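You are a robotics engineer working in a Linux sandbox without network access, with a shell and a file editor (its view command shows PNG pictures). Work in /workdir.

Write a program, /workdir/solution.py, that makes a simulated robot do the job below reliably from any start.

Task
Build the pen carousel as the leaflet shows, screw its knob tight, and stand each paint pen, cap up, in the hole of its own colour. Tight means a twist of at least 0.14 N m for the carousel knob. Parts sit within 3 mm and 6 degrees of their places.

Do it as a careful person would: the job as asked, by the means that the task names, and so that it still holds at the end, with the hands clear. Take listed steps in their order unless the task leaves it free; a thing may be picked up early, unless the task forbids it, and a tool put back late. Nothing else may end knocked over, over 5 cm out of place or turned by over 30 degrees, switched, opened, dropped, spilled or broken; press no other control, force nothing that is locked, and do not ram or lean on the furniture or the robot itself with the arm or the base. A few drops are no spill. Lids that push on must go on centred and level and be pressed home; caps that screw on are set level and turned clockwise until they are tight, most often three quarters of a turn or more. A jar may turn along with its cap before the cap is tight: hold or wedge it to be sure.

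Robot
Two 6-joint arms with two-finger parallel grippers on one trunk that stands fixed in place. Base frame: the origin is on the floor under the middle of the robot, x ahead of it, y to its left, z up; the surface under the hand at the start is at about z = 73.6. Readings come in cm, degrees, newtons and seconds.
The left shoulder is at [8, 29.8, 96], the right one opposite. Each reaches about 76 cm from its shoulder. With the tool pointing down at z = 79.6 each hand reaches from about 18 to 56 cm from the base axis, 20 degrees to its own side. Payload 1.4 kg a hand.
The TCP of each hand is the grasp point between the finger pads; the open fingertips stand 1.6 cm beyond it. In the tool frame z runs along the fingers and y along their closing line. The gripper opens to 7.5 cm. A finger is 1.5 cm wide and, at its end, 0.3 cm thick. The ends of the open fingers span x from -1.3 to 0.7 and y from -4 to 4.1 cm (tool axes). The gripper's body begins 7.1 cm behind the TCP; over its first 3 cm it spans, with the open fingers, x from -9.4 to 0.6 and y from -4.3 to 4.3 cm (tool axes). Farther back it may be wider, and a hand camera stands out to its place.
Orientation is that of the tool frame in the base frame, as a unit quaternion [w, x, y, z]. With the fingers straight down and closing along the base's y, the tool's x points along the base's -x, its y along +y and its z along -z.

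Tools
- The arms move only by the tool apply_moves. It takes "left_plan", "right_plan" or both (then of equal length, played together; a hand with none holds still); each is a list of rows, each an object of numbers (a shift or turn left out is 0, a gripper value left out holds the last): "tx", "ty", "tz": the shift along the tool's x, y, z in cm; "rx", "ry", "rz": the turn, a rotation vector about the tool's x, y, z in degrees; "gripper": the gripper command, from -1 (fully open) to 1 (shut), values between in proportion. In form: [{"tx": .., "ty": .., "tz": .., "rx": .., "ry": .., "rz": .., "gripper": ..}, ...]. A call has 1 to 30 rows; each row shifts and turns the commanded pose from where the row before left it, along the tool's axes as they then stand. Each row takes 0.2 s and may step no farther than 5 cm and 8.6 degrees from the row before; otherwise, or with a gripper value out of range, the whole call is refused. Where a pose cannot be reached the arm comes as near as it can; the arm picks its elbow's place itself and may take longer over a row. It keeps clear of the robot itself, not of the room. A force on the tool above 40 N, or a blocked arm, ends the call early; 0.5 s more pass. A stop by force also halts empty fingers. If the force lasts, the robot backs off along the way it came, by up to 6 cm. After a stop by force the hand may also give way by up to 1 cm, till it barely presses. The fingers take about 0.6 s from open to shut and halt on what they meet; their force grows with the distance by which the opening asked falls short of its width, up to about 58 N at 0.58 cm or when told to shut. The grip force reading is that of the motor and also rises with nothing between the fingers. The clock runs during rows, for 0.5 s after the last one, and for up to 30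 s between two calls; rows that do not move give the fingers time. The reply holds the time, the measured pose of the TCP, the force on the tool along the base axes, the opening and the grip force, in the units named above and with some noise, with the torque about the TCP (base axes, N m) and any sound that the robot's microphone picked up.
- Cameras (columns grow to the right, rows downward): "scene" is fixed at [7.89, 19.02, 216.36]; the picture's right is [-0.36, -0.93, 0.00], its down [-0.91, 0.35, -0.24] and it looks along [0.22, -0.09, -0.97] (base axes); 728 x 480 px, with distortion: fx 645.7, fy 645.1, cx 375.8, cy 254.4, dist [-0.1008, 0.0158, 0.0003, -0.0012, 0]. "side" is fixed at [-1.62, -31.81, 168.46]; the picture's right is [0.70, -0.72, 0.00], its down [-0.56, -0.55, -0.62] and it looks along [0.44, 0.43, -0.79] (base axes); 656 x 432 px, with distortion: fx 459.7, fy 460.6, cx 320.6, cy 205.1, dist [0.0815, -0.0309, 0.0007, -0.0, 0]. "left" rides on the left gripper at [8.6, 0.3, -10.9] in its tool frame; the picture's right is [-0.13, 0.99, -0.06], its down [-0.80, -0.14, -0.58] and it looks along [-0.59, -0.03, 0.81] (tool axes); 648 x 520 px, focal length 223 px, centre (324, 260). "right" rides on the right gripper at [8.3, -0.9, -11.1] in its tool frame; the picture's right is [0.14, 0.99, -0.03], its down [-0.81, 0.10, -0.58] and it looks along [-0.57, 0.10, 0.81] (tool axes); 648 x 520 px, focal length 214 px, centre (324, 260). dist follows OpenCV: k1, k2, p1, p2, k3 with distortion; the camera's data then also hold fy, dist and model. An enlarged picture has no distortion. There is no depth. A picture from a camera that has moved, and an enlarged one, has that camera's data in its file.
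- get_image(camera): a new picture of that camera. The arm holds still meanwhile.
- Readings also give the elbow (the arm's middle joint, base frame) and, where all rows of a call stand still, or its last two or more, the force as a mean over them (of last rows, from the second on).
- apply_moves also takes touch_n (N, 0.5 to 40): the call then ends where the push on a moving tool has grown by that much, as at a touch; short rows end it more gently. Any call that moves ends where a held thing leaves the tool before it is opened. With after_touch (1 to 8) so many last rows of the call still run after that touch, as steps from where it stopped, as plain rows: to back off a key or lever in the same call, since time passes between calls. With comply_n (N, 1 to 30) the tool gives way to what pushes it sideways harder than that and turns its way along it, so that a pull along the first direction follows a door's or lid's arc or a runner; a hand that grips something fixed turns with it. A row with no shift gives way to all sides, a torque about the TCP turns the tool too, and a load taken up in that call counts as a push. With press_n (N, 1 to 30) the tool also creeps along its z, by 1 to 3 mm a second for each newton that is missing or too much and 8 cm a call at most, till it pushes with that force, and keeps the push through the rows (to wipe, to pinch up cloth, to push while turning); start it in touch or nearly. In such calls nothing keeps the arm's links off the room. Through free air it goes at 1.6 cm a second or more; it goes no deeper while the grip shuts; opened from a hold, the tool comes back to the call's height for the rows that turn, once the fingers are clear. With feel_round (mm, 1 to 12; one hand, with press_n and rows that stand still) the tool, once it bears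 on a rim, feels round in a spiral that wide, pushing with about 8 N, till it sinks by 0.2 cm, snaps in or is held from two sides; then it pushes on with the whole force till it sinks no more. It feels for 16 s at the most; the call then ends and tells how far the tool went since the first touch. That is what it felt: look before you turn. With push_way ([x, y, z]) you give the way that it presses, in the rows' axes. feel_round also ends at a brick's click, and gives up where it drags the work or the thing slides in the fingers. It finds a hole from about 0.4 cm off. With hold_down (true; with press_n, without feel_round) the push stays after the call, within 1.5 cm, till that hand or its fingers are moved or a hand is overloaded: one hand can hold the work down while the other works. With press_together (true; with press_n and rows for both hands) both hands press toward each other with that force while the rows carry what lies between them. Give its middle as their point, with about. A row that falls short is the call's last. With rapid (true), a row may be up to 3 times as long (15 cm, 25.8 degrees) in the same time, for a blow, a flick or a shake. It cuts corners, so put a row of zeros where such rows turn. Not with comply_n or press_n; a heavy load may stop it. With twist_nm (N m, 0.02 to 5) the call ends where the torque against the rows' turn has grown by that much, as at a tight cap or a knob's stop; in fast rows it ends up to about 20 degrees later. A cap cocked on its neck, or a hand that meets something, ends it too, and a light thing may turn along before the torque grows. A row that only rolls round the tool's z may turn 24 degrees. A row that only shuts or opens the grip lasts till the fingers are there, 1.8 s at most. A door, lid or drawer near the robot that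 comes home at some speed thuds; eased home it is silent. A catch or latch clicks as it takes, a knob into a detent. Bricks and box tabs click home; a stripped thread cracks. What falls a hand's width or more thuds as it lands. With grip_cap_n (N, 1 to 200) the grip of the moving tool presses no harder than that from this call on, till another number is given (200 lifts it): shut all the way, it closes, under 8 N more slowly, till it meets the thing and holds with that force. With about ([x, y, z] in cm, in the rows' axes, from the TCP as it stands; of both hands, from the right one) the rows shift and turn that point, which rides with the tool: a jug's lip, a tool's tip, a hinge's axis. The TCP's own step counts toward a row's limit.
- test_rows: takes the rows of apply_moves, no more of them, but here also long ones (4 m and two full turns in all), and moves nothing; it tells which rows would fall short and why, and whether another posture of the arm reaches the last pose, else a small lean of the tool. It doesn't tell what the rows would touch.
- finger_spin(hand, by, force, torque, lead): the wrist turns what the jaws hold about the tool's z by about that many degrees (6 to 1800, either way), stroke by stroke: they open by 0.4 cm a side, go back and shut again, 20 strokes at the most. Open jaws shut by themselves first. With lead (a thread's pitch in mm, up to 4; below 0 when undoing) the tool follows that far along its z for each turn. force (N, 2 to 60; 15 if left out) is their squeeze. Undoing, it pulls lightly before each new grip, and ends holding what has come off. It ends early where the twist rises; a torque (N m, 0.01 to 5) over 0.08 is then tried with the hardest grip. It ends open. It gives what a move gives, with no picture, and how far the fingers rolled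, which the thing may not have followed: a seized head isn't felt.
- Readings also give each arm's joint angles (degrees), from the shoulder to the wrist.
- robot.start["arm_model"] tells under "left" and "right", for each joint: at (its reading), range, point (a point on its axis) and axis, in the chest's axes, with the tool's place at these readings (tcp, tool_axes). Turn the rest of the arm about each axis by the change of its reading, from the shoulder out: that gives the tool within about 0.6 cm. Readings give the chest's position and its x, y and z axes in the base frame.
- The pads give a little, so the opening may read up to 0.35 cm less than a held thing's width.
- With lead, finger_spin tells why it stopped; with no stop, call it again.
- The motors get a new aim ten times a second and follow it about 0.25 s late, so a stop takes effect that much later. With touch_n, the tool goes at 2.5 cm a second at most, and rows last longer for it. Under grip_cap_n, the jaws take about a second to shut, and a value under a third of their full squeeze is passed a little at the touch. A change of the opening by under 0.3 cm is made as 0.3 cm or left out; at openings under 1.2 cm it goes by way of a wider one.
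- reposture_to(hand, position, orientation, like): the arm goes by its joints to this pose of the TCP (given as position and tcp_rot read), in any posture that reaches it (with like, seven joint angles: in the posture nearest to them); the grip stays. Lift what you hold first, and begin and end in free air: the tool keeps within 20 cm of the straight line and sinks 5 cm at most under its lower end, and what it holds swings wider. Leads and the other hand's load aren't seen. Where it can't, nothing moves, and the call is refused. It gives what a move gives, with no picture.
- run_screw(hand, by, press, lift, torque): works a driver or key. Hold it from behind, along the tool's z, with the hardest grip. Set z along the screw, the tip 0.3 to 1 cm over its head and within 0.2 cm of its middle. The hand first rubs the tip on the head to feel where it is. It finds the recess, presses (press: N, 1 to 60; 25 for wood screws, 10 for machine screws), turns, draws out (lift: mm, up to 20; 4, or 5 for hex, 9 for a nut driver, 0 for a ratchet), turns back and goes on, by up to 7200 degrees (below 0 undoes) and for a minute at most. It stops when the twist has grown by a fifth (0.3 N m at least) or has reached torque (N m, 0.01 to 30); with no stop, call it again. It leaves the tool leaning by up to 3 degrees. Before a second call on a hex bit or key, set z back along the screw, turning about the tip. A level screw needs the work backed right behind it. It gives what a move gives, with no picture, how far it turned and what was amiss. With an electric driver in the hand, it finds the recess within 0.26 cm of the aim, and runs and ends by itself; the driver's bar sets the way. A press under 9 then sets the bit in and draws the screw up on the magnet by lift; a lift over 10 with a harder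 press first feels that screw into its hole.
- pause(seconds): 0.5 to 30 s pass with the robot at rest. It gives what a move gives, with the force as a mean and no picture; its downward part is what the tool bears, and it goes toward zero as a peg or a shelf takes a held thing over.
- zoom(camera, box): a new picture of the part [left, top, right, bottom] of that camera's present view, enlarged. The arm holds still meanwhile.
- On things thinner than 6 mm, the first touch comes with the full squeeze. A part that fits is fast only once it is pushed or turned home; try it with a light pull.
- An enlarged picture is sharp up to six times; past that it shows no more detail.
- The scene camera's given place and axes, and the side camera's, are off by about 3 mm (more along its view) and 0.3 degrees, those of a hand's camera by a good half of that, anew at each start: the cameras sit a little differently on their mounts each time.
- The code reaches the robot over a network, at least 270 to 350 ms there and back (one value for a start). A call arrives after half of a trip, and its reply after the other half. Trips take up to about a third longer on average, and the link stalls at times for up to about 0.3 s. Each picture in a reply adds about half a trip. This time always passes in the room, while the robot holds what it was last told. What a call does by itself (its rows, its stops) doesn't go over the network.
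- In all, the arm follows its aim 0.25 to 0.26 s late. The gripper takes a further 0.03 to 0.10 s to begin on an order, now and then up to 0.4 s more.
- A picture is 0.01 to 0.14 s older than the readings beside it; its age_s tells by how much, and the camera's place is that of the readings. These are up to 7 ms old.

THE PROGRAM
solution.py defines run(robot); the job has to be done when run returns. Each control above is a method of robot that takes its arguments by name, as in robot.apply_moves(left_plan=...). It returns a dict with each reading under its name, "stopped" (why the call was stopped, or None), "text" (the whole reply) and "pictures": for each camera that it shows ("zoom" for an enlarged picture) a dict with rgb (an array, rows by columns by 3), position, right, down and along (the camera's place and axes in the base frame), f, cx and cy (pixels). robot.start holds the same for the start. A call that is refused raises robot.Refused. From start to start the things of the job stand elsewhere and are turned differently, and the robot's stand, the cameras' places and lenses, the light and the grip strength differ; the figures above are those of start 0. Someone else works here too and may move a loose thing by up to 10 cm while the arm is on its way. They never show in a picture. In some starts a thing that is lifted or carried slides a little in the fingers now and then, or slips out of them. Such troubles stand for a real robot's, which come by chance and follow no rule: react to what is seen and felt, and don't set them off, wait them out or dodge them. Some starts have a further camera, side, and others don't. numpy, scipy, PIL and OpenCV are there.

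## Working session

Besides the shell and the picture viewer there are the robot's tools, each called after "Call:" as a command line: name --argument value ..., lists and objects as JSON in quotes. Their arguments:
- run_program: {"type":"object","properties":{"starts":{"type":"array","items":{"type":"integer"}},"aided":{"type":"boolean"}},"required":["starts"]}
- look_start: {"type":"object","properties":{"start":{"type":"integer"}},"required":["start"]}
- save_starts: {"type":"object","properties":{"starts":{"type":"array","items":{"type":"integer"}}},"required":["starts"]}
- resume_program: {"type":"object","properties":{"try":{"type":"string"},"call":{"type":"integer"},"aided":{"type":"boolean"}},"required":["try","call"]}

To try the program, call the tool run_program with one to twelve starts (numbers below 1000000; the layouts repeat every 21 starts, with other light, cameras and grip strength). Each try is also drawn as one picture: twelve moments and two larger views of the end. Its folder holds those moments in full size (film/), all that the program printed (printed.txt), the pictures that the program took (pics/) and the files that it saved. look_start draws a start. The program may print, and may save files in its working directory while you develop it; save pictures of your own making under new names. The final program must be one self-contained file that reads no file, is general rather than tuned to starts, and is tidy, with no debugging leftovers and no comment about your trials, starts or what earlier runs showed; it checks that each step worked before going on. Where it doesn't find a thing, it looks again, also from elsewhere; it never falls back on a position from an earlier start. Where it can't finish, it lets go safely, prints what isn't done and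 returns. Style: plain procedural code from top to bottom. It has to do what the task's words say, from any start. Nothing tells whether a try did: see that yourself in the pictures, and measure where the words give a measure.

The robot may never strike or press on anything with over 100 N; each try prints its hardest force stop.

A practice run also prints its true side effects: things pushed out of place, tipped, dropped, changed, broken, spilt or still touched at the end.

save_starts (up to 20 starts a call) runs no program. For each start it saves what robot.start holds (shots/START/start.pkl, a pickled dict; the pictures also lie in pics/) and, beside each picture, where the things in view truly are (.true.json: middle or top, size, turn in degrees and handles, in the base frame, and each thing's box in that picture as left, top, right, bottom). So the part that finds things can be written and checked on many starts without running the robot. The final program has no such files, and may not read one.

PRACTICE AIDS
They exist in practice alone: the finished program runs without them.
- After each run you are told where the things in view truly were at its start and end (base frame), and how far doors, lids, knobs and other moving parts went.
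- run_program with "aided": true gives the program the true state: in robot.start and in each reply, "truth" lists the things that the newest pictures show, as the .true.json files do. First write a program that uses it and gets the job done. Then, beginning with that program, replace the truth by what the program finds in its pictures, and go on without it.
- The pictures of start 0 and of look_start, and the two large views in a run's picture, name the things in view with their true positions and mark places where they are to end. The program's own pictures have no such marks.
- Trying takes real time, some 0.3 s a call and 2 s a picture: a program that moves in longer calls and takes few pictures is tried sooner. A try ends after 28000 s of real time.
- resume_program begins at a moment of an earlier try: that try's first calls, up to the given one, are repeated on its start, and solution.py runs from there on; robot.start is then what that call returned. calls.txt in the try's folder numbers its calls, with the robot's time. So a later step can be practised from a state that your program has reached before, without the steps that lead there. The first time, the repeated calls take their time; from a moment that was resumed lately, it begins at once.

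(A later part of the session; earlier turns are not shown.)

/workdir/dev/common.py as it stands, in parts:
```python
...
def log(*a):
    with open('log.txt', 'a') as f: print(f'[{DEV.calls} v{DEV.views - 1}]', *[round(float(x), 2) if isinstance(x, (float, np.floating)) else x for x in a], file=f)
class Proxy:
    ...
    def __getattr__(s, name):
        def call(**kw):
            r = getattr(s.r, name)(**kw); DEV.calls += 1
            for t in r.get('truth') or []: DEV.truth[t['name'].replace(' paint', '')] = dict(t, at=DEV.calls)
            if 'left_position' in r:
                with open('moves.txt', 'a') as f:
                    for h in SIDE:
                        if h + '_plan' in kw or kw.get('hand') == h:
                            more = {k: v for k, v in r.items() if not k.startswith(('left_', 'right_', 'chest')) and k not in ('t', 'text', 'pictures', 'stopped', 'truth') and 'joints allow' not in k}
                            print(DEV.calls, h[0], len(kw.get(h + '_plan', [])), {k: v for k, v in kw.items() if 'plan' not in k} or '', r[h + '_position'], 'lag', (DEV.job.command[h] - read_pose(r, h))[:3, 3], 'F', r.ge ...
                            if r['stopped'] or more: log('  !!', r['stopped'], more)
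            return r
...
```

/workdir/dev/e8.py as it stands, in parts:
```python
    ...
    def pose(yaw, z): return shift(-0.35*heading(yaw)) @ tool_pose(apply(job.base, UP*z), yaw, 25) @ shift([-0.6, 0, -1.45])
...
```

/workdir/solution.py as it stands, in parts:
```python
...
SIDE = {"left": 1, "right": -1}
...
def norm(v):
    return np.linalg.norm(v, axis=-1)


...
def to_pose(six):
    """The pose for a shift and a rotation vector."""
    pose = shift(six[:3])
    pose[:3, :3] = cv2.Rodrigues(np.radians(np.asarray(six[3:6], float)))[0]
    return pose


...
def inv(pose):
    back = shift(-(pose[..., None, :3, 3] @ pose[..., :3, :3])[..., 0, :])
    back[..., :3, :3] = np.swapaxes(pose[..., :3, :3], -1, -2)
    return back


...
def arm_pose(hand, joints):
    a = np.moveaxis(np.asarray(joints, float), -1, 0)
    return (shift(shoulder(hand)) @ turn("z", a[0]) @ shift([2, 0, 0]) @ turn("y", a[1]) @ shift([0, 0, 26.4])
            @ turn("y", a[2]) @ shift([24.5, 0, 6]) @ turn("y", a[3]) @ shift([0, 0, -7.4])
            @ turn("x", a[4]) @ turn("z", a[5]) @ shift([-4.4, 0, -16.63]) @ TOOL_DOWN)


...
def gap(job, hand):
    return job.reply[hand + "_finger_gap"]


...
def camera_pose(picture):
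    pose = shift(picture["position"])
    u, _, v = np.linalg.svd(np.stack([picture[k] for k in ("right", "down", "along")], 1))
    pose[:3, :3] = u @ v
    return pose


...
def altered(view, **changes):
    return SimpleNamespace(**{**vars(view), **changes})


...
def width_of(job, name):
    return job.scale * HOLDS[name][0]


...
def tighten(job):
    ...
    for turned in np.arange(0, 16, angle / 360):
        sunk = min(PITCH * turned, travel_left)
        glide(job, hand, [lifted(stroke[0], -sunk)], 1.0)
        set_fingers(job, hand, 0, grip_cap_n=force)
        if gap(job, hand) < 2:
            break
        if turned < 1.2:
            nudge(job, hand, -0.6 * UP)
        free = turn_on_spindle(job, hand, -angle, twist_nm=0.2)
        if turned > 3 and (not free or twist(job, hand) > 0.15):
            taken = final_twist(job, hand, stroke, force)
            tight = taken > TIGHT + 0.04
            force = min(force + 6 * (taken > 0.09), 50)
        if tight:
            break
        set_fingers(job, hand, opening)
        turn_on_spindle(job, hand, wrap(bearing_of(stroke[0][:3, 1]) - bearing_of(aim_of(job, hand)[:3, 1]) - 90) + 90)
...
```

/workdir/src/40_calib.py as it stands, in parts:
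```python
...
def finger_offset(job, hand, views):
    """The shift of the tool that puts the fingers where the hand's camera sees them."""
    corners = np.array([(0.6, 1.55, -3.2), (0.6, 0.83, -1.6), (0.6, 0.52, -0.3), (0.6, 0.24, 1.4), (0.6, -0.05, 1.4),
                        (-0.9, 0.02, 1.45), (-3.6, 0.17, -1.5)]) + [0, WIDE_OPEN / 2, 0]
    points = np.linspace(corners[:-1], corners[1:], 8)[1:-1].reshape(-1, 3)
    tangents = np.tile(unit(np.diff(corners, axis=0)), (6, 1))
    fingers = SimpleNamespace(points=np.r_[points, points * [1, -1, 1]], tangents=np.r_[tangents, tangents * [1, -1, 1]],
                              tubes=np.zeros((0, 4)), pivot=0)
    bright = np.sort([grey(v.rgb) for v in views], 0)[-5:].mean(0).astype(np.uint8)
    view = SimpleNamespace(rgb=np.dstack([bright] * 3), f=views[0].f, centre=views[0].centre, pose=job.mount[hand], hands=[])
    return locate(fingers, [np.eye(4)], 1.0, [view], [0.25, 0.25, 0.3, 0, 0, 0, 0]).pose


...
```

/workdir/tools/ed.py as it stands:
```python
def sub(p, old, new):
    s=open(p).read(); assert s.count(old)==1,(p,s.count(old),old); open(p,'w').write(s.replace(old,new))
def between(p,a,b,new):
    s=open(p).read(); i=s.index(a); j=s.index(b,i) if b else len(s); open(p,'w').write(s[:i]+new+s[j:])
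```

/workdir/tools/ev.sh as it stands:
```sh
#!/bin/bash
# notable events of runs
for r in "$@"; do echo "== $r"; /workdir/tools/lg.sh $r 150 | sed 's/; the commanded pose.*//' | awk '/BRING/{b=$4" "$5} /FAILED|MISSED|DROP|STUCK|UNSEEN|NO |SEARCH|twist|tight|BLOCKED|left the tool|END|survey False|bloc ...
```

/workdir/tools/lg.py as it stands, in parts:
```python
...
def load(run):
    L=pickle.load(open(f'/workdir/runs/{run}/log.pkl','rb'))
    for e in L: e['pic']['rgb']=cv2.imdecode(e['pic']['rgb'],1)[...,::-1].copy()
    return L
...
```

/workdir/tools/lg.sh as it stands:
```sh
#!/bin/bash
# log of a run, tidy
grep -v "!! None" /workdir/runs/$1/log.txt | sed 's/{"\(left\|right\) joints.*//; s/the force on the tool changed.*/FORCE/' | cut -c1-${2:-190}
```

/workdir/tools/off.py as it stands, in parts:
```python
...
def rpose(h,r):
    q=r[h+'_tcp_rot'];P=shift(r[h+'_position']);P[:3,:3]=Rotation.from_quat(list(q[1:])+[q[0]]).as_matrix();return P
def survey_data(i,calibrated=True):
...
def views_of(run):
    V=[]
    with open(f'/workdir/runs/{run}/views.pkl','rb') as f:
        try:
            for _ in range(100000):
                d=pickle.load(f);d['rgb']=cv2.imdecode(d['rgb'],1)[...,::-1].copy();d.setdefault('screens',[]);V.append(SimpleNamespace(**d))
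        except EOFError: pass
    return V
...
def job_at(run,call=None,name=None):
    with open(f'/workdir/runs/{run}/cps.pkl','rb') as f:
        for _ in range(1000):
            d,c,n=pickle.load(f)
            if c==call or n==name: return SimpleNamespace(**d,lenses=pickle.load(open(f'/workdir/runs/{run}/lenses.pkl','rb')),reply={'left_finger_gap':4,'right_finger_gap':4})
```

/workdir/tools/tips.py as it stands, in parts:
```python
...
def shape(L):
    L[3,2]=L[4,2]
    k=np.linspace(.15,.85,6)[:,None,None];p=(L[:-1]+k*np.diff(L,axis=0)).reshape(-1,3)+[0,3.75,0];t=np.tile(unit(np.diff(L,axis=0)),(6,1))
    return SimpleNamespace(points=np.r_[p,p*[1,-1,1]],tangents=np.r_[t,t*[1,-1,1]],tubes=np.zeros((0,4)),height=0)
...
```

```bash
cd /workdir && cat > /tmp/e.py <<'EOF'
import sys; sys.path.insert(0,'tools')
from ed import *
sub('src/40_calib.py','view = SimpleNamespace(rgb=np.dstack([bright] * 3), f=views[0].f, centre=views[0].centre, pose=job.mount[hand], hands=[])','view = altered(views[0], rgb=np.dstack([bright] * 3), pose=job.mount[hand], hands=[])')
EOF
python3 /tmp/e.py
cat > dev/last.py <<'EOF'
_run = run
def run(robot):
    try: _run(robot)
    except Exception: log('CRASH', traceback.format_exc()[-900:])
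EOF
cat > tools/mk.sh <<'EOF'
#!/bin/sh
cd /workdir; cat src/[0-8]*.py dev/common.py "$@" dev/last.py > solution.py; python3 -m py_compile solution.py
EOF
sed -i 's/FAILED|MISSED/CRASH|Error|FAILED|MISSED/' tools/ev.sh
cat > tools/mock.py <<'EOF'
# crash test: replays a recorded survey, then fakes the rest. usage: mock.py RUN fuzz seed
from off import *
run_,fuzz,seed=sys.argv[1],float(sys.argv[2]),int(sys.argv[3]); rng=np.random.default_rng(seed)
V=views_of(run_); J=job_at(run_,name='survey'); start=pickle.load(open('/workdir/shots/0/start.pkl','rb')) if 0 else None
lens=J.lenses; n_survey=max(i for i,v in enumerate(V[:45]) if v.camera=='right' and v.f<1.05*lens['right']['f'] and v.tag<70)+1
class Mock:
    class Refused(Exception): pass
    def __init__(s):
        s.pose={h:camera_pose(lens[h])@inv(J.mount[h]) for h in SIDE}; s.gap=dict.fromkeys(SIDE,7.5); s.width=0; s.i=0; s.calls=0; s.twist=0
        s.start=dict(s.reply(),pictures=lens)
    def reply(s,stopped=None):
        r={'stopped':stopped}
        for h in SIDE:
            q=Rotation.from_matrix(s.pose[h][:3,:3]).as_quat()
            r.update({h+'_position':list(s.pose[h][:3,3]),h+'_tcp_rot':[q[3],*q[:3]],h+'_finger_gap':s.gap[h],h+'_wrist_torque':[0,0,s.twist*(s.gap[h]<3.3)],h+'_force':[0,0,0],h+'_gripper_force':0})
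        return r
    def apply_moves(s,**k):
        s.calls+=1; assert s.calls<6000
        for h in SIDE:
            rows=k.get(h+'_plan')
            if rows is None: continue
            assert 1<=len(rows)<=30
            for r in rows:
                six=np.array([r[a] for a in('tx','ty','tz','rx','ry','rz')]); assert np.isfinite(six).all() and norm(six[:3])<=5 and norm(six[3:])<=8.6,six
                s.pose[h]=s.pose[h]@to_pose(six)
                if 'gripper' in r: s.gap[h]=s.width-0.1 if r['gripper']==1 else (1-r['gripper'])*3.75
                if rng.uniform()<fuzz/300 and s.gap[h]<s.width: s.gap[h]=0; print('   slip'); return s.reply('slip')
                if rng.uniform()<fuzz/20 and 'touch_n' in k: return s.reply('force')
        if 'twist_nm' in k: s.twist+=0.02
        return s.reply()
    def picture(s,camera,zoom):
        for _ in range(200):
            v=V[s.i%n_survey]; s.i+=1
            if v.camera==camera and (camera=='scene' or (v.f>1.001*lens[camera]['f'])==zoom): break
        P=J.mount['scene'] if camera=='scene' else (arm_pose(camera,v.joints) if REAL[0] else s.pose[camera])@J.mount[camera]
        return dict(rgb=v.rgb,f=v.f,cx=v.centre[0]+.5,cy=v.centre[1]+.5,position=P[:3,3],right=P[:3,0],down=P[:3,1],along=P[:3,2])
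    def get_image(s,camera): return {'pictures':{camera:s.picture(camera,False)}}
    def zoom(s,camera,box):
        H,W=lens[camera]['rgb'].shape[:2]; assert 0<=box[0]<box[2]<=W and 0<=box[1]<box[3]<=H,box
        return {'pictures':{'zoom':s.picture(camera,True)}}
REAL=[True]; R=Mock(); _locate,_survey,_pick,_search,_bring=locate,survey,pick_up,search,bring; HOME={}
def locate(shape,guesses,scale,views,spread):
    fit=_locate(shape,guesses,scale,views,spread) if REAL[0] or rng.uniform()<0.1 else None
    return fit if REAL[0] else SimpleNamespace(pose=guesses[0],found=np.array([0.1 if rng.uniform()<fuzz/8 else .8]*len(views)),length=10,scale=scale)
def survey(job): r=_survey(job); REAL[0]=False; HOME.update(job.poses); print('survey',r,len(job.poses),flush=True); return r
def pick_up(job,hold): R.width=width_of(job,hold.name); return _pick(job,hold)
def search(job,name,thorough):
    print('   search',name,thorough,flush=True); _search(job,name,thorough); job.poses[name]=HOME[name]
def bring(job,name,f): r=_bring(job,name,f); (r and job.setbacks==1) or print(name,r,job.setbacks,flush=True); return r
run(R); print('calls',R.calls,'cpu',time.process_time())
EOF
cd tools; export OPENBLAS_NUM_THREADS=1; (timeout 550 python3 mock.py 020_start50 0.5 1 > /tmp/m1.txt 2>&1 &); timeout 550 python3 mock.py 020_start42 0 0 2>&1 | tail -12; sleep 100; tail -22 /tmp/m1.txt
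```

```text
Not done: the thrust bearing and all that follows it are not in place
calls 137 cpu 55.805736064
Not done: the thrust bearing and all that follows it are not in place
calls 155 cpu 57.151887323
```

```bash
cd /workdir/tools; export OPENBLAS_NUM_THREADS=1; sed -i 's/^run(R); /import off\nfor n in "locate survey pick_up search bring".split(): setattr(off,n,globals()[n])\nrun(R); /' mock.py; (timeout 550 python3 mock.py 020_start50 0.5 1 > /tmp/m1.txt 2>&1 &); timeout 550 python3 mock.py 020_start42 0 0 2>&1 | tail -12; sleep 100; tail -22 /tmp/m1.txt | cut -c1-150
```

```text
survey True 20
The carousel is built, its knob is tight and the pens stand in their holes.
calls 523 cpu 55.080065375
survey True 20
   slip
   slip
   search yellow pen True
yellow pen True 3
   search black pen True
black pen True 3
The carousel is built, its knob is tight and the pens stand in their holes.
calls 616 cpu 67.888308761
```

```bash
cd /workdir; tools/mk.sh; rm -rf runs/022_*
```

```text
(no output)
```

Call:
run_program --starts '[64,69,75,78,66,74,70,65,76,80]' --aided true

```text
start 64: the program ran to its end; ended at 1608 s after 795 calls; force stops 0; side effects: none; picture: runs/023_start64/film.png
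truly, at the start (base frame, cm): thrust bearing middle [38.0, 0.6, 74.8], turned 76.0 degrees; pen tray middle [50.8, 17.6, 75.4], turned 29.0 degrees; short spacer middle [25.9, 9.9, 74.1], turned 108.0 degrees; colour wheel middle [58.1, -16.7, 75.7], turned -154.0 degrees; long spacer middle [36.1, 5.5, 75.6], turned -128.0 degrees; nib dish middle [32.7, 25.0, 75.1], turned 15.0 degrees; brass collar middle [37.9, -3.0, 74.8], turned 102.0 degrees; red paint pen middle [54.3, -31.3, 81.4], turned -102.0 degrees; orange paint pen middle [46.9, 37.6, 81.4], turned 159.0 degrees; yellow paint pen middle [59.2, -30.7, 81.4], turned 29.0 degrees; green paint pen middle [37.3, 35.3, 81.4], turned 120.0 degrees; teal paint pen middle [59.9, -35.6, 81.4], turned -92.0 degrees; blue paint pen middle [64.8, -35.0, 81.4], turned 45.0 degrees; purple paint pen middle [42.1, 36.4, 81.4], turned -61.0 degrees; pink paint pen middle [43.3, 31.6, 81.4], turned -178.0 degrees; brown paint pen middle [48.1, 32.8, 81.4], turned 83.0 degrees
truly, at the end (base frame, cm): thrust bearing middle [50.0, 1.6, 76.4], turned 47.0 degrees; pen tray middle [50.0, 1.6, 78.0], turned 11.0 degrees; colour wheel middle [49.9, 1.6, 82.0], turned -135.0 degrees; long spacer middle [49.9, 1.6, 84.7], turned -144.0 degrees; nib dish middle [49.9, 1.6, 86.7], turned -12.0 degrees; brass collar middle [49.9, 1.6, 88.0], turned 95.0 degrees; red paint pen middle [53.9, -2.5, 84.2], turned -65.0 degrees; orange paint pen middle [51.4, -4.0, 84.2], turned 102.0 degrees; yellow paint pen middle [48.4, -4.0, 84.2], turned 56.0 degrees; green paint pen middle [45.8, -2.4, 84.2], turned 72.0 degrees; teal paint pen middle [44.3, 0.1, 84.2], turned -63.0 degrees; blue paint pen middle [44.4, 3.1, 84.2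], turned 104.0 degrees; purple paint pen middle [45.9, 5.7, 84.2], turned -110.0 degrees; pink paint pen middle [48.4, 7.2, 84.2], turned 124.0 degrees; brown paint pen middle [51.5, 7.1, 84.2], turned 65.0 degrees; black paint pen middle [54.0, 5.7, 84.2], turned 10.0 degrees
The carousel is built, its knob is tight and the pens stand in their holes.

start 69: the program ran to its end; ended at 1520 s after 748 calls; force stops 0; side effects: none; picture: runs/023_start69/film.png
truly, at the start (base frame, cm): thrust bearing middle [37.3, 0.7, 75.0], turned -141.0 degrees; pen tray middle [48.0, 18.6, 75.6], turned 169.0 degrees; short spacer middle [67.8, -22.8, 74.3], turned 91.0 degrees; colour wheel middle [53.4, -15.5, 75.9], turned 103.0 degrees; long spacer middle [38.0, 10.1, 75.8], turned 148.0 degrees; nib dish middle [29.5, 6.2, 75.3], turned 136.0 degrees; brass collar middle [36.5, -6.7, 75.0], turned -101.0 degrees; red paint pen middle [59.6, -32.3, 81.3], turned 62.0 degrees; orange paint pen middle [44.2, 38.2, 81.3], turned -58.0 degrees; yellow paint pen middle [41.6, 32.1, 81.3], turned -132.0 degrees; green paint pen middle [46.0, 33.9, 81.3], turned -153.0 degrees; teal paint pen middle [50.2, -27.7, 81.3], turned -52.0 degrees; blue paint pen middle [54.9, -27.7, 81.3], turned 8.0 degrees; purple paint pen middle [50.3, -32.3, 81.3], turned -92.0 degrees; pink paint pen middle [39.9, 36.4, 81.3], turned 36.0 degrees; brown paint pen middle [54.9, -32.3, 81.3], turned -179.0 degrees
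truly, at the end (base frame, cm): thrust bearing middle [48.1, 1.6, 76.5], turned -135.0 degrees; pen tray middle [48.1, 1.5, 78.0], turned 147.0 degrees; short spacer middle [48.1, 1.6, 79.8], turned -70.0 degrees; colour wheel middle [48.1, 1.6, 81.9], turned 127.0 degrees; long spacer middle [48.1, 1.6, 84.4], turned 147.0 degrees; nib dish middle [48.1, 1.6, 86.3], turned 152.0 degrees; brass collar middle [48.1, 1.6, 87.5], turned -114.0 degrees; red paint pen middle [43.7, -1.7, 83.9], turned 99.0 degrees; orange paint pen middle [42.7, 0.9, 83.9], turned -113.0 degrees; yellow paint pen middle [43.1, 3.7, 83.9], turned -157.0 degrees; green paint pen middle [44.8, 5.9, 83.9], turned 161.0 degrees; teal paint pen middle [47.4, 6.9, 83.9], turned -15.0 degrees; blue paint pen middle [50.2, 6.5, 83.9], turned 85.0 degrees; purple paint pen middle [52.4, 4.8, 83.9], turned -34.0 degrees; pink paint pen middle [53.5, 2.2, 83.9], turned -28.0 degrees; brown paint pen middle [53.0, -0.6, 83.9], turned -122.0 degrees
The carousel is built, its knob is tight and the pens stand in their holes.

start 75: the program ran to its end; ended at 1811 s after 867 calls; force stops 0; side effects: none; picture: runs/023_start75/film.png
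truly, at the start (base frame, cm): thrust bearing middle [34.3, 7.7, 75.6], turned -58.0 degrees; pen tray middle [55.6, 17.6, 76.1], turned 173.0 degrees; short spacer middle [36.6, -2.4, 75.9], turned -65.0 degrees; colour wheel middle [53.1, -12.8, 76.4], turned 156.0 degrees; long spacer middle [37.1, 14.4, 76.3], turned -129.0 degrees; nib dish middle [35.9, 29.3, 75.9], turned -110.0 degrees; brass collar middle [37.4, -31.2, 75.6], turned 128.0 degrees; red paint pen middle [53.9, 36.9, 82.0], turned 88.0 degrees; orange paint pen middle [47.6, -26.4, 82.0], turned -45.0 degrees; yellow paint pen middle [49.1, 37.1, 82.0], turned 63.0 degrees; green paint pen middle [43.5, -28.7, 82.0], turned -167.0 degrees; teal paint pen middle [50.0, -30.6, 82.0], turned -137.0 degrees; blue paint pen middle [53.7, 32.1, 82.0], turned -109.0 degrees; purple paint pen middle [54.1, -28.3, 82.0], turned 24.0 degrees; pink paint pen middle [58.7, 36.7, 82.0], turned -119.0 degrees; brown paint pen middle [51.8, -24.1, 82.0], turned -148.0 degrees
truly, at the end (base frame, cm): thrust bearing middle [48.7, 3.7, 77.1], turned -75.0 degrees; pen tray middle [48.6, 3.7, 78.6], turned 148.0 degrees; short spacer middle [48.6, 3.7, 80.4], turned -73.0 degrees; colour wheel middle [48.6, 3.7, 82.5], turned 167.0 degrees; long spacer middle [48.6, 3.7, 85.1], turned -159.0 degrees; nib dish middle [48.6, 3.7, 87.1], turned -152.0 degrees; brass collar middle [48.6, 3.7, 88.4], turned 153.0 degrees; red paint pen middle [47.3, -1.6, 84.6], turned 41.0 degrees; orange paint pen middle [44.8, -0.3, 84.6], turned -24.0 degrees; yellow paint pen middle [43.3, 2.2, 84.6], turned 25.0 degrees; green paint pen middle [43.2, 5.1, 84.6], turned -161.0 degrees; teal paint pen middle [44.6,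 7.5, 84.6], turned -92.0 degrees; blue paint pen middle [47.1, 9.0, 84.6], turned -108.0 degrees; purple paint pen middle [49.9, 9.1, 84.6], turned 60.0 degrees; pink paint pen middle [52.4, 7.7, 84.6], turned -150.0 degrees; brown paint pen middle [53.9, 5.3, 84.6], turned -121.0 degrees
The carousel is built, its knob is tight and the pens stand in their holes.

start 78: the program ran to its end; ended at 1386 s after 705 calls; force stops 0; side effects: none; picture: runs/023_start78/film.png
truly, at the start (base frame, cm): thrust bearing middle [40.5, 7.0, 75.2], turned 27.0 degrees; pen tray middle [55.7, 24.5, 75.8], turned 80.0 degrees; short spacer middle [40.8, 15.2, 75.5], turned -114.0 degrees; colour wheel middle [46.5, -8.8, 76.1], turned -47.0 degrees; long spacer middle [31.7, -26.0, 76.0], turned 167.0 degrees; nib dish middle [32.6, 16.8, 75.5], turned 6.0 degrees; brass collar middle [36.9, 4.9, 75.2], turned -165.0 degrees; red paint pen middle [63.9, 33.5, 82.0], turned 81.0 degrees; orange paint pen middle [66.2, 38.0, 82.0], turned -151.0 degrees; yellow paint pen middle [57.2, 42.7, 82.0], turned 174.0 degrees; green paint pen middle [54.9, 38.2, 82.0], turned -129.0 degrees; teal paint pen middle [53.6, -24.2, 82.0], turned 114.0 degrees; blue paint pen middle [42.6, -26.8, 82.0], turned 170.0 degrees; purple paint pen middle [59.4, 35.8, 82.0], turned -14.0 degrees; pink paint pen middle [47.6, -28.0, 82.0], turned -167.0 degrees; brown paint pen middle [43.8, -21.9, 82.0], turned 148.0 degrees
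truly, at the end (base frame, cm): thrust bearing middle [49.8, 6.6, 76.8], turned 36.0 degrees; pen tray middle [49.8, 6.6, 78.4], turned 50.0 degrees; short spacer middle [49.8, 6.6, 80.4], turned -125.0 degrees; colour wheel middle [49.8, 6.5, 82.6], turned -22.0 degrees; long spacer middle [49.8, 6.6, 85.3], turned -156.0 degrees; nib dish middle [49.7, 6.5, 87.5], turned 15.0 degrees; brass collar middle [49.8, 6.5, 88.8], turned -153.0 degrees; red paint pen middle [52.0, 12.0, 84.8], turned 59.0 degrees; orange paint pen middle [54.4, 10.2, 84.8], turned 170.0 degrees; yellow paint pen middle [55.6, 7.4, 84.8], turned 173.0 degrees; green paint pen middle [55.2, 4.5, 84.8], turned -143.0 degrees; teal paint pen middle [53.5, 2.0, 84.8], turned 144.0 degrees; blue paint pen middle [50.7, 0.8, 84.8], turned -158.0 degrees; purple paint pen middle [47.7, 1.1, 84.8], turned -61.0 degrees; pink paint pen middle [45.2, 2.9, 84.8], turned -128.0 degrees; brown paint pen middle [43.9, 5.6, 84.8], turned 160.0 degrees
The carousel is built, its knob is tight and the pens stand in their holes.

start 66: the program ran to its end; ended at 1505 s after 752 calls; force stops 0; side effects: none; picture: runs/023_start66/film.png
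truly, at the start (base frame, cm): thrust bearing middle [32.3, 21.9, 75.0], turned -163.0 degrees; pen tray middle [53.3, 5.3, 75.6], turned 58.0 degrees; short spacer middle [53.1, -21.4, 75.3], turned -128.0 degrees; colour wheel middle [46.6, 36.6, 75.9], turned 121.0 degrees; long spacer middle [32.5, 25.9, 75.8], turned -110.0 degrees; nib dish middle [23.9, 26.7, 75.0], turned -125.0 degrees; brass collar middle [33.1, 16.3, 75.0], turned 15.0 degrees; red paint pen middle [40.7, 56.3, 82.1], turned 11.0 degrees; orange paint pen middle [48.4, -10.3, 82.1], turned 112.0 degrees; yellow paint pen middle [59.0, -11.0, 82.1], turned 97.0 degrees; green paint pen middle [58.6, -16.3, 82.1], turned -42.0 degrees; teal paint pen middle [45.5, 50.5, 82.1], turned 7.0 degrees; blue paint pen middle [51.3, 55.3, 82.1], turned -114.0 degrees; purple paint pen middle [48.0, -15.6, 82.1], turned 71.0 degrees; pink paint pen middle [46.0, 55.8, 82.1], turned -126.0 degrees; brown paint pen middle [53.3, -16.0, 82.1], turned 167.0 degrees
truly, at the end (base frame, cm): thrust bearing middle [46.0, 19.8, 76.7], turned -175.0 degrees; pen tray middle [46.0, 19.8, 78.4], turned 72.0 degrees; short spacer middle [46.1, 19.8, 80.4], turned -109.0 degrees; colour wheel middle [46.0, 19.8, 82.7], turned 100.0 degrees; long spacer middle [46.0, 19.8, 85.6], turned -110.0 degrees; nib dish middle [46.0, 19.8, 87.8], turned 136.0 degrees; brass collar middle [46.0, 19.8, 89.2], turned 27.0 degrees; red paint pen middle [39.9, 18.7, 85.1], turned -45.0 degrees; orange paint pen middle [40.2, 21.9, 85.1], turned 147.0 degrees; yellow paint pen middle [42.0, 24.5, 85.1], turned 129.0 degrees; green paint pen middle [44.9, 25.9, 85.1], turned 12.0 degrees; teal paint pen middle [48.1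, 25.6, 85.1], turned -27.0 degrees; blue paint pen middle [50.7, 23.8, 85.1], turned -157.0 degrees; purple paint pen middle [52.0, 20.9, 85.1], turned 127.0 degrees; pink paint pen middle [51.8, 17.7, 85.1], turned -168.0 degrees; brown paint pen middle [49.9, 15.1, 85.1], turned -164.0 degrees
The carousel is built, its knob is tight and the pens stand in their holes.

start 74: the program ran to its end; ended at 1614 s after 820 calls; force stops 0; side effects: none; picture: runs/023_start74/film.png
truly, at the start (base frame, cm): thrust bearing middle [39.6, 0.7, 75.1], turned 68.0 degrees; pen tray middle [54.5, -17.3, 75.8], turned 77.0 degrees; short spacer middle [65.2, -32.7, 75.4], turned 61.0 degrees; colour wheel middle [49.8, 16.8, 76.1], turned -165.0 degrees; long spacer middle [36.9, 8.3, 76.0], turned -63.0 degrees; nib dish middle [30.5, 2.6, 75.4], turned 109.0 degrees; brass collar middle [38.5, -8.6, 75.1], turned 78.0 degrees; red paint pen middle [52.5, 29.6, 82.0], turned -105.0 degrees; orange paint pen middle [58.4, -34.0, 82.0], turned 101.0 degrees; yellow paint pen middle [57.8, -28.9, 82.0], turned -66.0 degrees; green paint pen middle [42.6, 35.4, 82.0], turned 95.0 degrees; teal paint pen middle [53.8, -39.7, 82.0], turned -17.0 degrees; blue paint pen middle [42.2, 30.2, 82.0], turned -71.0 degrees; purple paint pen middle [52.8, 34.7, 82.0], turned 112.0 degrees; pink paint pen middle [47.4, 29.9, 82.0], turned 130.0 degrees; brown paint pen middle [52.7, -29.4, 82.0], turned -4.0 degrees
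truly, at the end (base frame, cm): thrust bearing middle [48.8, -1.9, 76.8], turned 64.0 degrees; pen tray middle [48.8, -1.9, 78.4], turned 96.0 degrees; short spacer middle [48.9, -1.8, 80.4], turned 128.0 degrees; colour wheel middle [48.9, -1.9, 82.6], turned 176.0 degrees; long spacer middle [48.9, -1.8, 85.4], turned -78.0 degrees; nib dish middle [48.8, -1.9, 87.6], turned 125.0 degrees; brass collar middle [48.8, -1.9, 88.9], turned 76.0 degrees; red paint pen middle [48.5, -7.8, 84.9], turned -146.0 degrees; orange paint pen middle [45.5, -6.8, 84.9], turned 122.0 degrees; yellow paint pen middle [43.5, -4.5, 84.9], turned -42.0 degrees; green paint pen middle [42.9, -1.4, 84.9], turned 45.0 degrees; teal paint pen middle [44.0, 1.4, 84.9], turned 51.0 degrees; blue paint pen middle [46.2, 3.5, 84.9], turned -111.0 degrees; purple paint pen middle [49.3, 4.1, 84.9], turned 82.0 degrees; pink paint pen middle [52.2, 3.1, 84.9], turned 100.0 degrees; brown paint pen middle [54.2, 0.7, 84.9], turned 44.0 degrees
The carousel is built, its knob is tight and the pens stand in their holes.

start 70: the program ran to its end; ended at 1637 s after 869 calls; force stops 0; side effects: none; picture: runs/023_start70/film.png
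truly, at the start (base frame, cm): thrust bearing middle [31.1, 21.3, 76.6], turned 57.0 degrees; pen tray middle [50.7, 2.0, 77.2], turned -163.0 degrees; short spacer middle [30.1, -7.0, 75.7], turned -166.0 degrees; colour wheel middle [44.0, 36.1, 77.5], turned -123.0 degrees; long spacer middle [33.4, 27.7, 77.4], turned 3.0 degrees; nib dish middle [24.5, 32.7, 76.9], turned 26.0 degrees; brass collar middle [33.3, 11.4, 76.6], turned 141.0 degrees; red paint pen middle [50.0, -16.4, 83.0], turned 33.0 degrees; orange paint pen middle [48.0, -12.1, 83.0], turned -151.0 degrees; yellow paint pen middle [58.7, -12.4, 83.0], turned 11.0 degrees; green paint pen middle [54.4, -14.4, 83.0], turned -162.0 degrees; teal paint pen middle [40.1, 46.6, 83.0], turned -131.0 degrees; blue paint pen middle [41.5, 53.2, 83.0], turned 165.0 degrees; purple paint pen middle [56.7, -8.1, 83.0], turned 95.0 degrees; pink paint pen middle [33.5, 48.1, 83.0], turned -156.0 degrees; brown paint pen middle [36.1, 44.0, 83.0], turned 153.0 degrees
truly, at the end (base frame, cm): thrust bearing middle [44.6, 18.2, 78.1], turned 41.0 degrees; pen tray middle [44.7, 18.2, 79.7], turned -147.0 degrees; short spacer middle [44.6, 18.2, 81.5], turned -101.0 degrees; colour wheel middle [44.6, 18.2, 83.6], turned -147.0 degrees; long spacer middle [44.6, 18.2, 86.2], turned -53.0 degrees; nib dish middle [44.6, 18.2, 88.2], turned -23.0 degrees; brass collar middle [44.6, 18.2, 89.4], turned 173.0 degrees; red paint pen middle [47.6, 13.5, 85.7], turned 62.0 degrees; orange paint pen middle [44.9, 12.6, 85.7], turned -132.0 degrees; yellow paint pen middle [42.1, 13.2, 85.7], turned 59.0 degrees; green paint pen middle [40.0, 15.2, 85.7], turned -133.0 degrees; teal paint pen middle [39.1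, 17.9, 85.7], turned 160.0 degrees; blue paint pen middle [39.7, 20.7, 85.7], turned 110.0 degrees; purple paint pen middle [41.6, 22.8, 85.7], turned 94.0 degrees; pink paint pen middle [44.3, 23.7, 85.7], turned 174.0 degrees; brown paint pen middle [47.1, 23.1, 85.7], turned 123.0 degrees
The carousel is built, its knob is tight and the pens stand in their holes.

start 65: the program ran to its end; ended at 2047 s after 1090 calls; force stops 0; side effects: none; picture: runs/023_start65/film.png
truly, at the start (base frame, cm): thrust bearing middle [27.5, 30.5, 74.8], turned -70.0 degrees; pen tray middle [45.9, 44.1, 75.4], turned 102.0 degrees; short spacer middle [31.7, 36.3, 75.1], turned -67.0 degrees; colour wheel middle [46.5, 9.5, 75.7], turned 65.0 degrees; long spacer middle [29.1, 34.2, 75.6], turned 4.0 degrees; nib dish middle [23.3, 17.6, 75.1], turned 51.0 degrees; brass collar middle [26.3, 41.1, 74.8], turned -164.0 degrees; red paint pen middle [45.2, -4.8, 81.8], turned 139.0 degrees; orange paint pen middle [51.4, -8.9, 81.8], turned -14.0 degrees; yellow paint pen middle [33.7, 55.5, 81.8], turned -30.0 degrees; green paint pen middle [33.4, 60.7, 81.8], turned -29.0 degrees; teal paint pen middle [50.3, -3.8, 81.8], turned 100.0 degrees; blue paint pen middle [38.6, 60.9, 81.8], turned 29.0 degrees; purple paint pen middle [55.5, -2.7, 81.8], turned -117.0 degrees; pink paint pen middle [46.3, -9.9, 81.8], turned -120.0 degrees; brown paint pen middle [43.9, 61.2, 81.8], turned 77.0 degrees
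truly, at the end (base frame, cm): thrust bearing middle [40.5, 26.5, 76.5], turned -81.0 degrees; pen tray middle [40.6, 26.5, 78.1], turned 86.0 degrees; short spacer middle [40.6, 26.5, 80.1], turned 166.0 degrees; colour wheel middle [40.5, 26.6, 82.4], turned 85.0 degrees; long spacer middle [40.5, 26.6, 85.2], turned -35.0 degrees; nib dish middle [40.5, 26.6, 87.4], turned 99.0 degrees; brass collar middle [40.5, 26.5, 88.8], turned 143.0 degrees; red paint pen middle [34.5, 27.1, 84.7], turned -177.0 degrees; orange paint pen middle [35.6, 30.1, 84.7], turned 24.0 degrees; yellow paint pen middle [38.0, 32.1, 84.7], turned -52.0 degrees; green paint pen middle [41.1, 32.6, 84.7], turned -70.0 degrees; teal paint pen middle [44.0, 31.5, 84.7], turned 135.0 degrees; blue paint pen middle [46.0, 29.2, 84.7], turned 17.0 degrees; purple paint pen middle [46.6, 26.1, 84.7], turned -83.0 degrees; pink paint pen middle [45.5, 23.1, 84.7], turned -89.0 degrees; brown paint pen middle [43.1, 21.1, 84.7], turned 38.0 degrees
The carousel is built, its knob is tight and the pens stand in their holes.

start 76: the program ran to its end; ended at 1598 s after 817 calls; force stops 0; side effects: none; picture: runs/023_start76/film.png
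truly, at the start (base frame, cm): thrust bearing middle [40.2, 11.7, 74.8], turned -52.0 degrees; pen tray middle [50.9, -10.5, 75.4], turned 180.0 degrees; short spacer middle [39.2, -34.5, 74.0], turned 102.0 degrees; colour wheel middle [55.8, 20.5, 75.7], turned 90.0 degrees; long spacer middle [39.3, 16.0, 75.6], turned 136.0 degrees; nib dish middle [38.2, -0.5, 75.1], turned 149.0 degrees; brass collar middle [42.6, 15.4, 74.8], turned 16.0 degrees; red paint pen middle [52.9, 36.5, 81.2], turned 166.0 degrees; orange paint pen middle [47.5, -21.5, 81.2], turned -101.0 degrees; yellow paint pen middle [63.6, 36.8, 81.2], turned 133.0 degrees; green paint pen middle [52.1, -22.8, 81.2], turned 28.0 degrees; teal paint pen middle [44.9, -30.7, 81.2], turned 70.0 degrees; blue paint pen middle [49.5, -32.0, 81.2], turned 131.0 degrees; purple paint pen middle [54.9, 40.9, 81.2], turned -72.0 degrees; pink paint pen middle [57.3, 34.5, 81.2], turned -60.0 degrees; brown paint pen middle [46.2, -26.1, 81.2], turned -59.0 degrees
truly, at the end (base frame, cm): thrust bearing middle [50.7, 6.1, 76.3], turned -52.0 degrees; pen tray middle [50.7, 6.2, 77.9], turned -147.0 degrees; short spacer middle [50.7, 6.2, 79.7], turned -151.0 degrees; colour wheel middle [50.6, 6.2, 81.8], turned 68.0 degrees; long spacer middle [50.6, 6.2, 84.3], turned 113.0 degrees; nib dish middle [50.6, 6.2, 86.3], turned 145.0 degrees; brass collar middle [50.6, 6.2, 87.6], turned 23.0 degrees; red paint pen middle [45.5, 8.2, 83.9], turned 129.0 degrees; orange paint pen middle [47.2, 10.5, 83.9], turned -94.0 degrees; yellow paint pen middle [49.8, 11.6, 83.9], turned 109.0 degrees; green paint pen middle [52.7, 11.3, 83.9], turned 46.0 degrees; teal paint pen middle [55.0, 9.5, 83.9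], turned 127.0 degrees; blue paint pen middle [56.1, 6.9, 83.9], turned 168.0 degrees; purple paint pen middle [55.7, 4.1, 83.9], turned -88.0 degrees; pink paint pen middle [54.0, 1.8, 83.9], turned -103.0 degrees; brown paint pen middle [51.4, 0.6, 83.9], turned -33.0 degrees
The carousel is built, its knob is tight and the pens stand in their holes.

start 80: the program ran to its end; ended at 1588 s after 789 calls; force stops 0; side effects: none; picture: runs/023_start80/film.png
truly, at the start (base frame, cm): thrust bearing middle [35.1, 4.7, 74.9], turned 62.0 degrees; pen tray middle [53.0, 16.5, 75.5], turned 47.0 degrees; short spacer middle [43.1, -39.9, 74.1], turned -71.0 degrees; colour wheel middle [52.7, -15.4, 75.8], turned -132.0 degrees; long spacer middle [41.8, 11.7, 75.7], turned 121.0 degrees; nib dish middle [31.3, -11.2, 75.2], turned 151.0 degrees; brass collar middle [34.4, -4.2, 74.9], turned 150.0 degrees; red paint pen middle [52.9, 34.3, 81.3], turned -52.0 degrees; orange paint pen middle [48.9, -35.6, 81.3], turned -179.0 degrees; yellow paint pen middle [53.6, -35.9, 81.3], turned -79.0 degrees; green paint pen middle [49.2, -30.9, 81.3], turned 49.0 degrees; teal paint pen middle [43.4, 34.4, 81.3], turned -73.0 degrees; blue paint pen middle [48.1, 29.6, 81.3], turned 115.0 degrees; purple paint pen middle [48.2, 34.3, 81.3], turned -153.0 degrees; pink paint pen middle [53.9, -31.1, 81.3], turned -172.0 degrees; brown paint pen middle [54.2, -26.4, 81.3], turned 126.0 degrees
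truly, at the end (base frame, cm): thrust bearing middle [47.5, 0.9, 76.4], turned 43.0 degrees; pen tray middle [47.5, 1.0, 78.0], turned 20.0 degrees; short spacer middle [47.6, 1.0, 79.8], turned 15.0 degrees; colour wheel middle [47.5, 0.9, 81.8], turned -123.0 degrees; long spacer middle [47.6, 0.9, 84.4], turned 110.0 degrees; nib dish middle [47.5, 0.9, 86.3], turned 147.0 degrees; brass collar middle [47.6, 0.9, 87.6], turned 166.0 degrees; red paint pen middle [52.1, -2.0, 83.9], turned -84.0 degrees; orange paint pen middle [50.0, -3.9, 83.9], turned -144.0 degrees; yellow paint pen middle [47.2, -4.5, 83.9], turned -46.0 degrees; green paint pen middle [44.5, -3.7, 83.9], turned 64.0 degrees; teal paint pen middle [42.6, -1.6, 83.9], turned -124.0 degrees; blue paint pen middle [42.0, 1.2, 83.9], turned 64.0 degrees; purple paint pen middle [42.9, 4.0, 83.9], turned 178.0 degrees; pink paint pen middle [45.1, 5.8, 83.9], turned -129.0 degrees; brown paint pen middle [47.8, 6.4, 83.9], turned 148.0 degrees
The carousel is built, its knob is tight and the pens stand in their holes.
```

```bash
cd /workdir; cp solution.py /workdir/dev/build_023.py; tools/ev.sh $(ls runs | grep ^023) | grep -v "tightened True\|END" | cut -c1-165
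```

```text
== 023_start64
knob home_sites: [354 v77]   final twist 0.22 20
black pen: [638 v136]   !! stopped in row 13 (right hand): the held thing left the tool
black pen: [638 v136]   NO TRAVEL
black pen: [706 v174]  SEARCH black pen True (array([50.26, 15.51, 74.36]), array([0., 0., 1.]), '')
black pen: [735 v180] done black pen tries 3 cpu 101.21 wall 2489.46 MB 390
== 023_start65
brass collar: [482 v124]   !! stopped in row 5 (left hand): the held thing left the tool
brass collar: [482 v124]   NO PICK gap 0.0
brass collar: [493 v134]  SEARCH brass collar False (array([26.07, 40.91, 74.21]), array([0.  , 0.01, 1.  ]), 'truth d[-0.23 -0.18 -0.07] tilt 0')
brass collar: [514 v139] done brass collar tries 3 cpu 78.77 wall 1461.82 MB 243
knob home_sites: [518 v141]   UNSEEN knob l [0.44 0.03] moved [-0.13 -0.02 -0.03] [ 0.02  1.29 -0.  ] 
knob home_sites: [518 v141]   NO PICK gap 5.1
knob home_sites: [529 v151]  SEARCH knob False (array([21.01, 40.95, 74.4 ]), array([ 0.01, -0.01,  1.  ]), '')
knob home_sites: [533 v153]   UNSEEN knob l [0.35 0.26] moved [-0.03  0.09 -0.12] [ 0.03 -1.07  0.01] 
knob home_sites: [533 v153]   NO PICK gap 5.1
knob home_sites: [599 v191]  SEARCH knob True (array([21.03, 40.94, 74.47]), array([-0., -0.,  1.]), '')
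knob home_sites: [622 v196] done knob tries 5 cpu 84.95 wall 1691.39 MB 243
knob home_sites: [715 v196]   final twist 0.22 20
grey pen: [1020 v264]   MISSED 5 [ 0.53 -0.17  0.48]
grey pen: [1032 v266]   MISSED 5 [ 0.59 -0.29  0.48]
grey pen: [1044 v268]   MISSED 4 [ 0.48 -0.23  0.46]
== 023_start66
knob home_sites: [338 v77]   final twist 0.23 20
green pen: [486 v109] done green pen tries 2 cpu 89.66 wall 1932.33 MB 254
purple pen: [558 v126]   UNSEEN colour wheel l [0.19] moved [ 0.07 -0.17  0.06] [-0.  -0.  -1.6] truth d[ 0.48 -0.34  0.07] tilt 0
brown pen: [659 v146] done brown pen tries 2 cpu 104.97 wall 2577.32 MB 254
== 023_start69
knob home_sites: [246 v74]   NO PICK gap 1.01
knob home_sites: [257 v84]  SEARCH knob False (array([ 47.51, -23.25,  74.48]), array([-0.01, -0.  ,  1.  ]), '')
knob home_sites: [282 v89] done knob tries 3 cpu 68.2 wall 737.98 MB 266
knob home_sites: [380 v89]   final twist 0.26 20
black pen: [668 v150]   MISSED 4 [ 0.51 -0.24  0.61]
== 023_start70
short spacer: [129 v49]   BLOCKED [-0.24 -0.19  4.76]
short spacer: [129 v49]   NO PICK gap 3.99
short spacer: [141 v59]  SEARCH short spacer False (array([29.52, -7.27, 75.34]), array([-0.01,  0.  ,  1.  ]), 'truth d[-0.58 -0.27  0.41] tilt 0')
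short spacer: [152 v61]   BLOCKED [-0.25 -0.18  4.78]
short spacer: [152 v61]   NO PICK gap 3.99
short spacer: [218 v99]  SEARCH short spacer True (array([29.53, -7.31, 75.33]), array([0.01, 0.01, 1.  ]), 'truth d[-0.56 -0.31  0.4 ] tilt 0')
short spacer: [243 v104] done short spacer tries 5 cpu 53.94 wall 672.52 MB 270
long spacer: [271 v111]   UNSEEN long spacer l [0.01 0.02] moved [-0.55  0.02  0.18] [-0.84  0.01 -0.01] truth d[ 1.78 -7.63  0.35] tilt 0
long spacer: [271 v111]   NO PICK gap 3.88
long spacer: [282 v121]  SEARCH long spacer False (array([29.92, 34.78, 76.48]), array([0.01, 0.01, 1.  ]), 'truth d[-0.57 -0.3   0.33] tilt 0')
long spacer: [303 v126] done long spacer tries 3 cpu 61.32 wall 788.99 MB 270
knob home_sites: [456 v141]   final twist 0.23 20
black pen: [716 v199]   UNSEEN black pen l [0.75 0.07] moved [ 0.4  -0.09  0.12] [-0.22 -0.25 -0.  ] 
black pen: [716 v199]   NO PICK gap 3.18
black pen: [782 v237]  SEARCH black pen True (array([ 51.57, -10.28,  76.76]), array([0.01, 0.  , 1.  ]), '')
black pen: [798 v242]   UNSEEN colour wheel r [0.] moved [ 0.06 -0.14 -0.02] [ 0.    0.   -0.13] truth d[-0.41 -0.29  0.23] tilt 0
black pen: [812 v243] done black pen tries 3 cpu 99.42 wall 2534.14 MB 380
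== 023_start74
knob home_sites: [458 v100]   final twist 0.22 20
grey pen: [775 v167]   UNSEEN colour wheel l [0.2] moved [-0.04  0.01  0.12] [ 0.   -0.    0.69] truth d[ 0.05 -0.06  0.26] tilt 0
== 023_start75
thrust bearing: [78 v39]   !! stopped in row 6 (left hand): the held thing left the tool
thrust bearing: [78 v39]   NO PICK gap 1.52
thrust bearing: [90 v49]  SEARCH thrust bearing False (array([34.22,  7.86, 75.4 ]), array([-0.  , -0.01,  1.  ]), 'truth d[ 0.12 -0.14  0.29] tilt 0')
thrust bearing: [114 v54] done thrust bearing tries 3 cpu 70.27 wall 447.11 MB 271
knob home_sites: [296 v90]   !! stopped in row 4 (right hand): the held thing left the tool
knob home_sites: [296 v90]   NO TRAVEL
knob home_sites: [310 v100]  SEARCH knob False False
knob home_sites: [374 v138]  SEARCH knob True (array([ 31.41, -17.14,  77.07]), array([ 0.3 ,  0.95, -0.03]), '')
knob home_sites: [399 v143] done knob tries 5 cpu 126.27 wall 1081.2 MB 271
knob home_sites: [497 v143]   final twist 0.32 20
green pen: [611 v168]   MISSED 5 [ 0.24 -0.23  0.46]
purple pen: [707 v188]   UNSEEN colour wheel r [0.17] moved [-0.18  0.08  0.12] [ 0.   -0.01 -2.97] truth d[-0.16  0.02  0.69] tilt 0
== 023_start76
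short spacer: [130 v49]   BLOCKED [-1.78 -0.01  4.8 ]
short spacer: [130 v49]   NO PICK gap 3.88
short spacer: [141 v59]  SEARCH short spacer False False
short spacer: [205 v97]  SEARCH short spacer True (array([ 39.34, -34.11,  73.05]), array([-0.01, -0.01,  1.  ]), 'truth d[ 0.14  0.37 -0.18] tilt 0')
short spacer: [231 v102] done short spacer tries 4 cpu 72.87 wall 681.12 MB 264
knob home_sites: [451 v127]   final twist 0.24 20
pink pen: [680 v176]   MISSED 5 [ 0.2  -0.11  0.29]
== 023_start78
knob home_sites: [351 v77]   final twist 0.22 20
== 023_start80
knob home_sites: [241 v74]   UNSEEN knob r [0.59 0.05] moved [0.04 0.03 0.05] [-0.01 -0.21 -0.  ] 
knob home_sites: [241 v74]   NO PICK gap 4.77
knob home_sites: [252 v84]  SEARCH knob False (array([ 35.95, -34.47,  74.74]), array([-0.01,  0.01,  1.  ]), '')
knob home_sites: [274 v89]   UNSEEN knob r [0.14] moved [0.17 0.18 0.36] [-0.85 -1.59  0.01] 
knob home_sites: [276 v90]   UNSEEN knob r [0.18] moved [0.11 0.16 0.28] [ 1.32 -1.   -0.  ] 
knob home_sites: [289 v100]  SEARCH knob False False
knob home_sites: [353 v138]  SEARCH knob True (array([48.15,  0.93, 88.78]), array([-0.02,  0.01,  1.  ]), '')
knob home_sites: [353 v138] done knob tries 5 cpu 103.48 wall 976.69 MB 274
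knob home_sites: [443 v138]   final twist 0.26 20
red pen: [465 v145]   UNSEEN colour wheel l [0.13] moved [ 0.13 -0.14 -0.11] [  0.     0.   -10.38] truth d[ 0.73 -0.21  0.13] tilt 0
```

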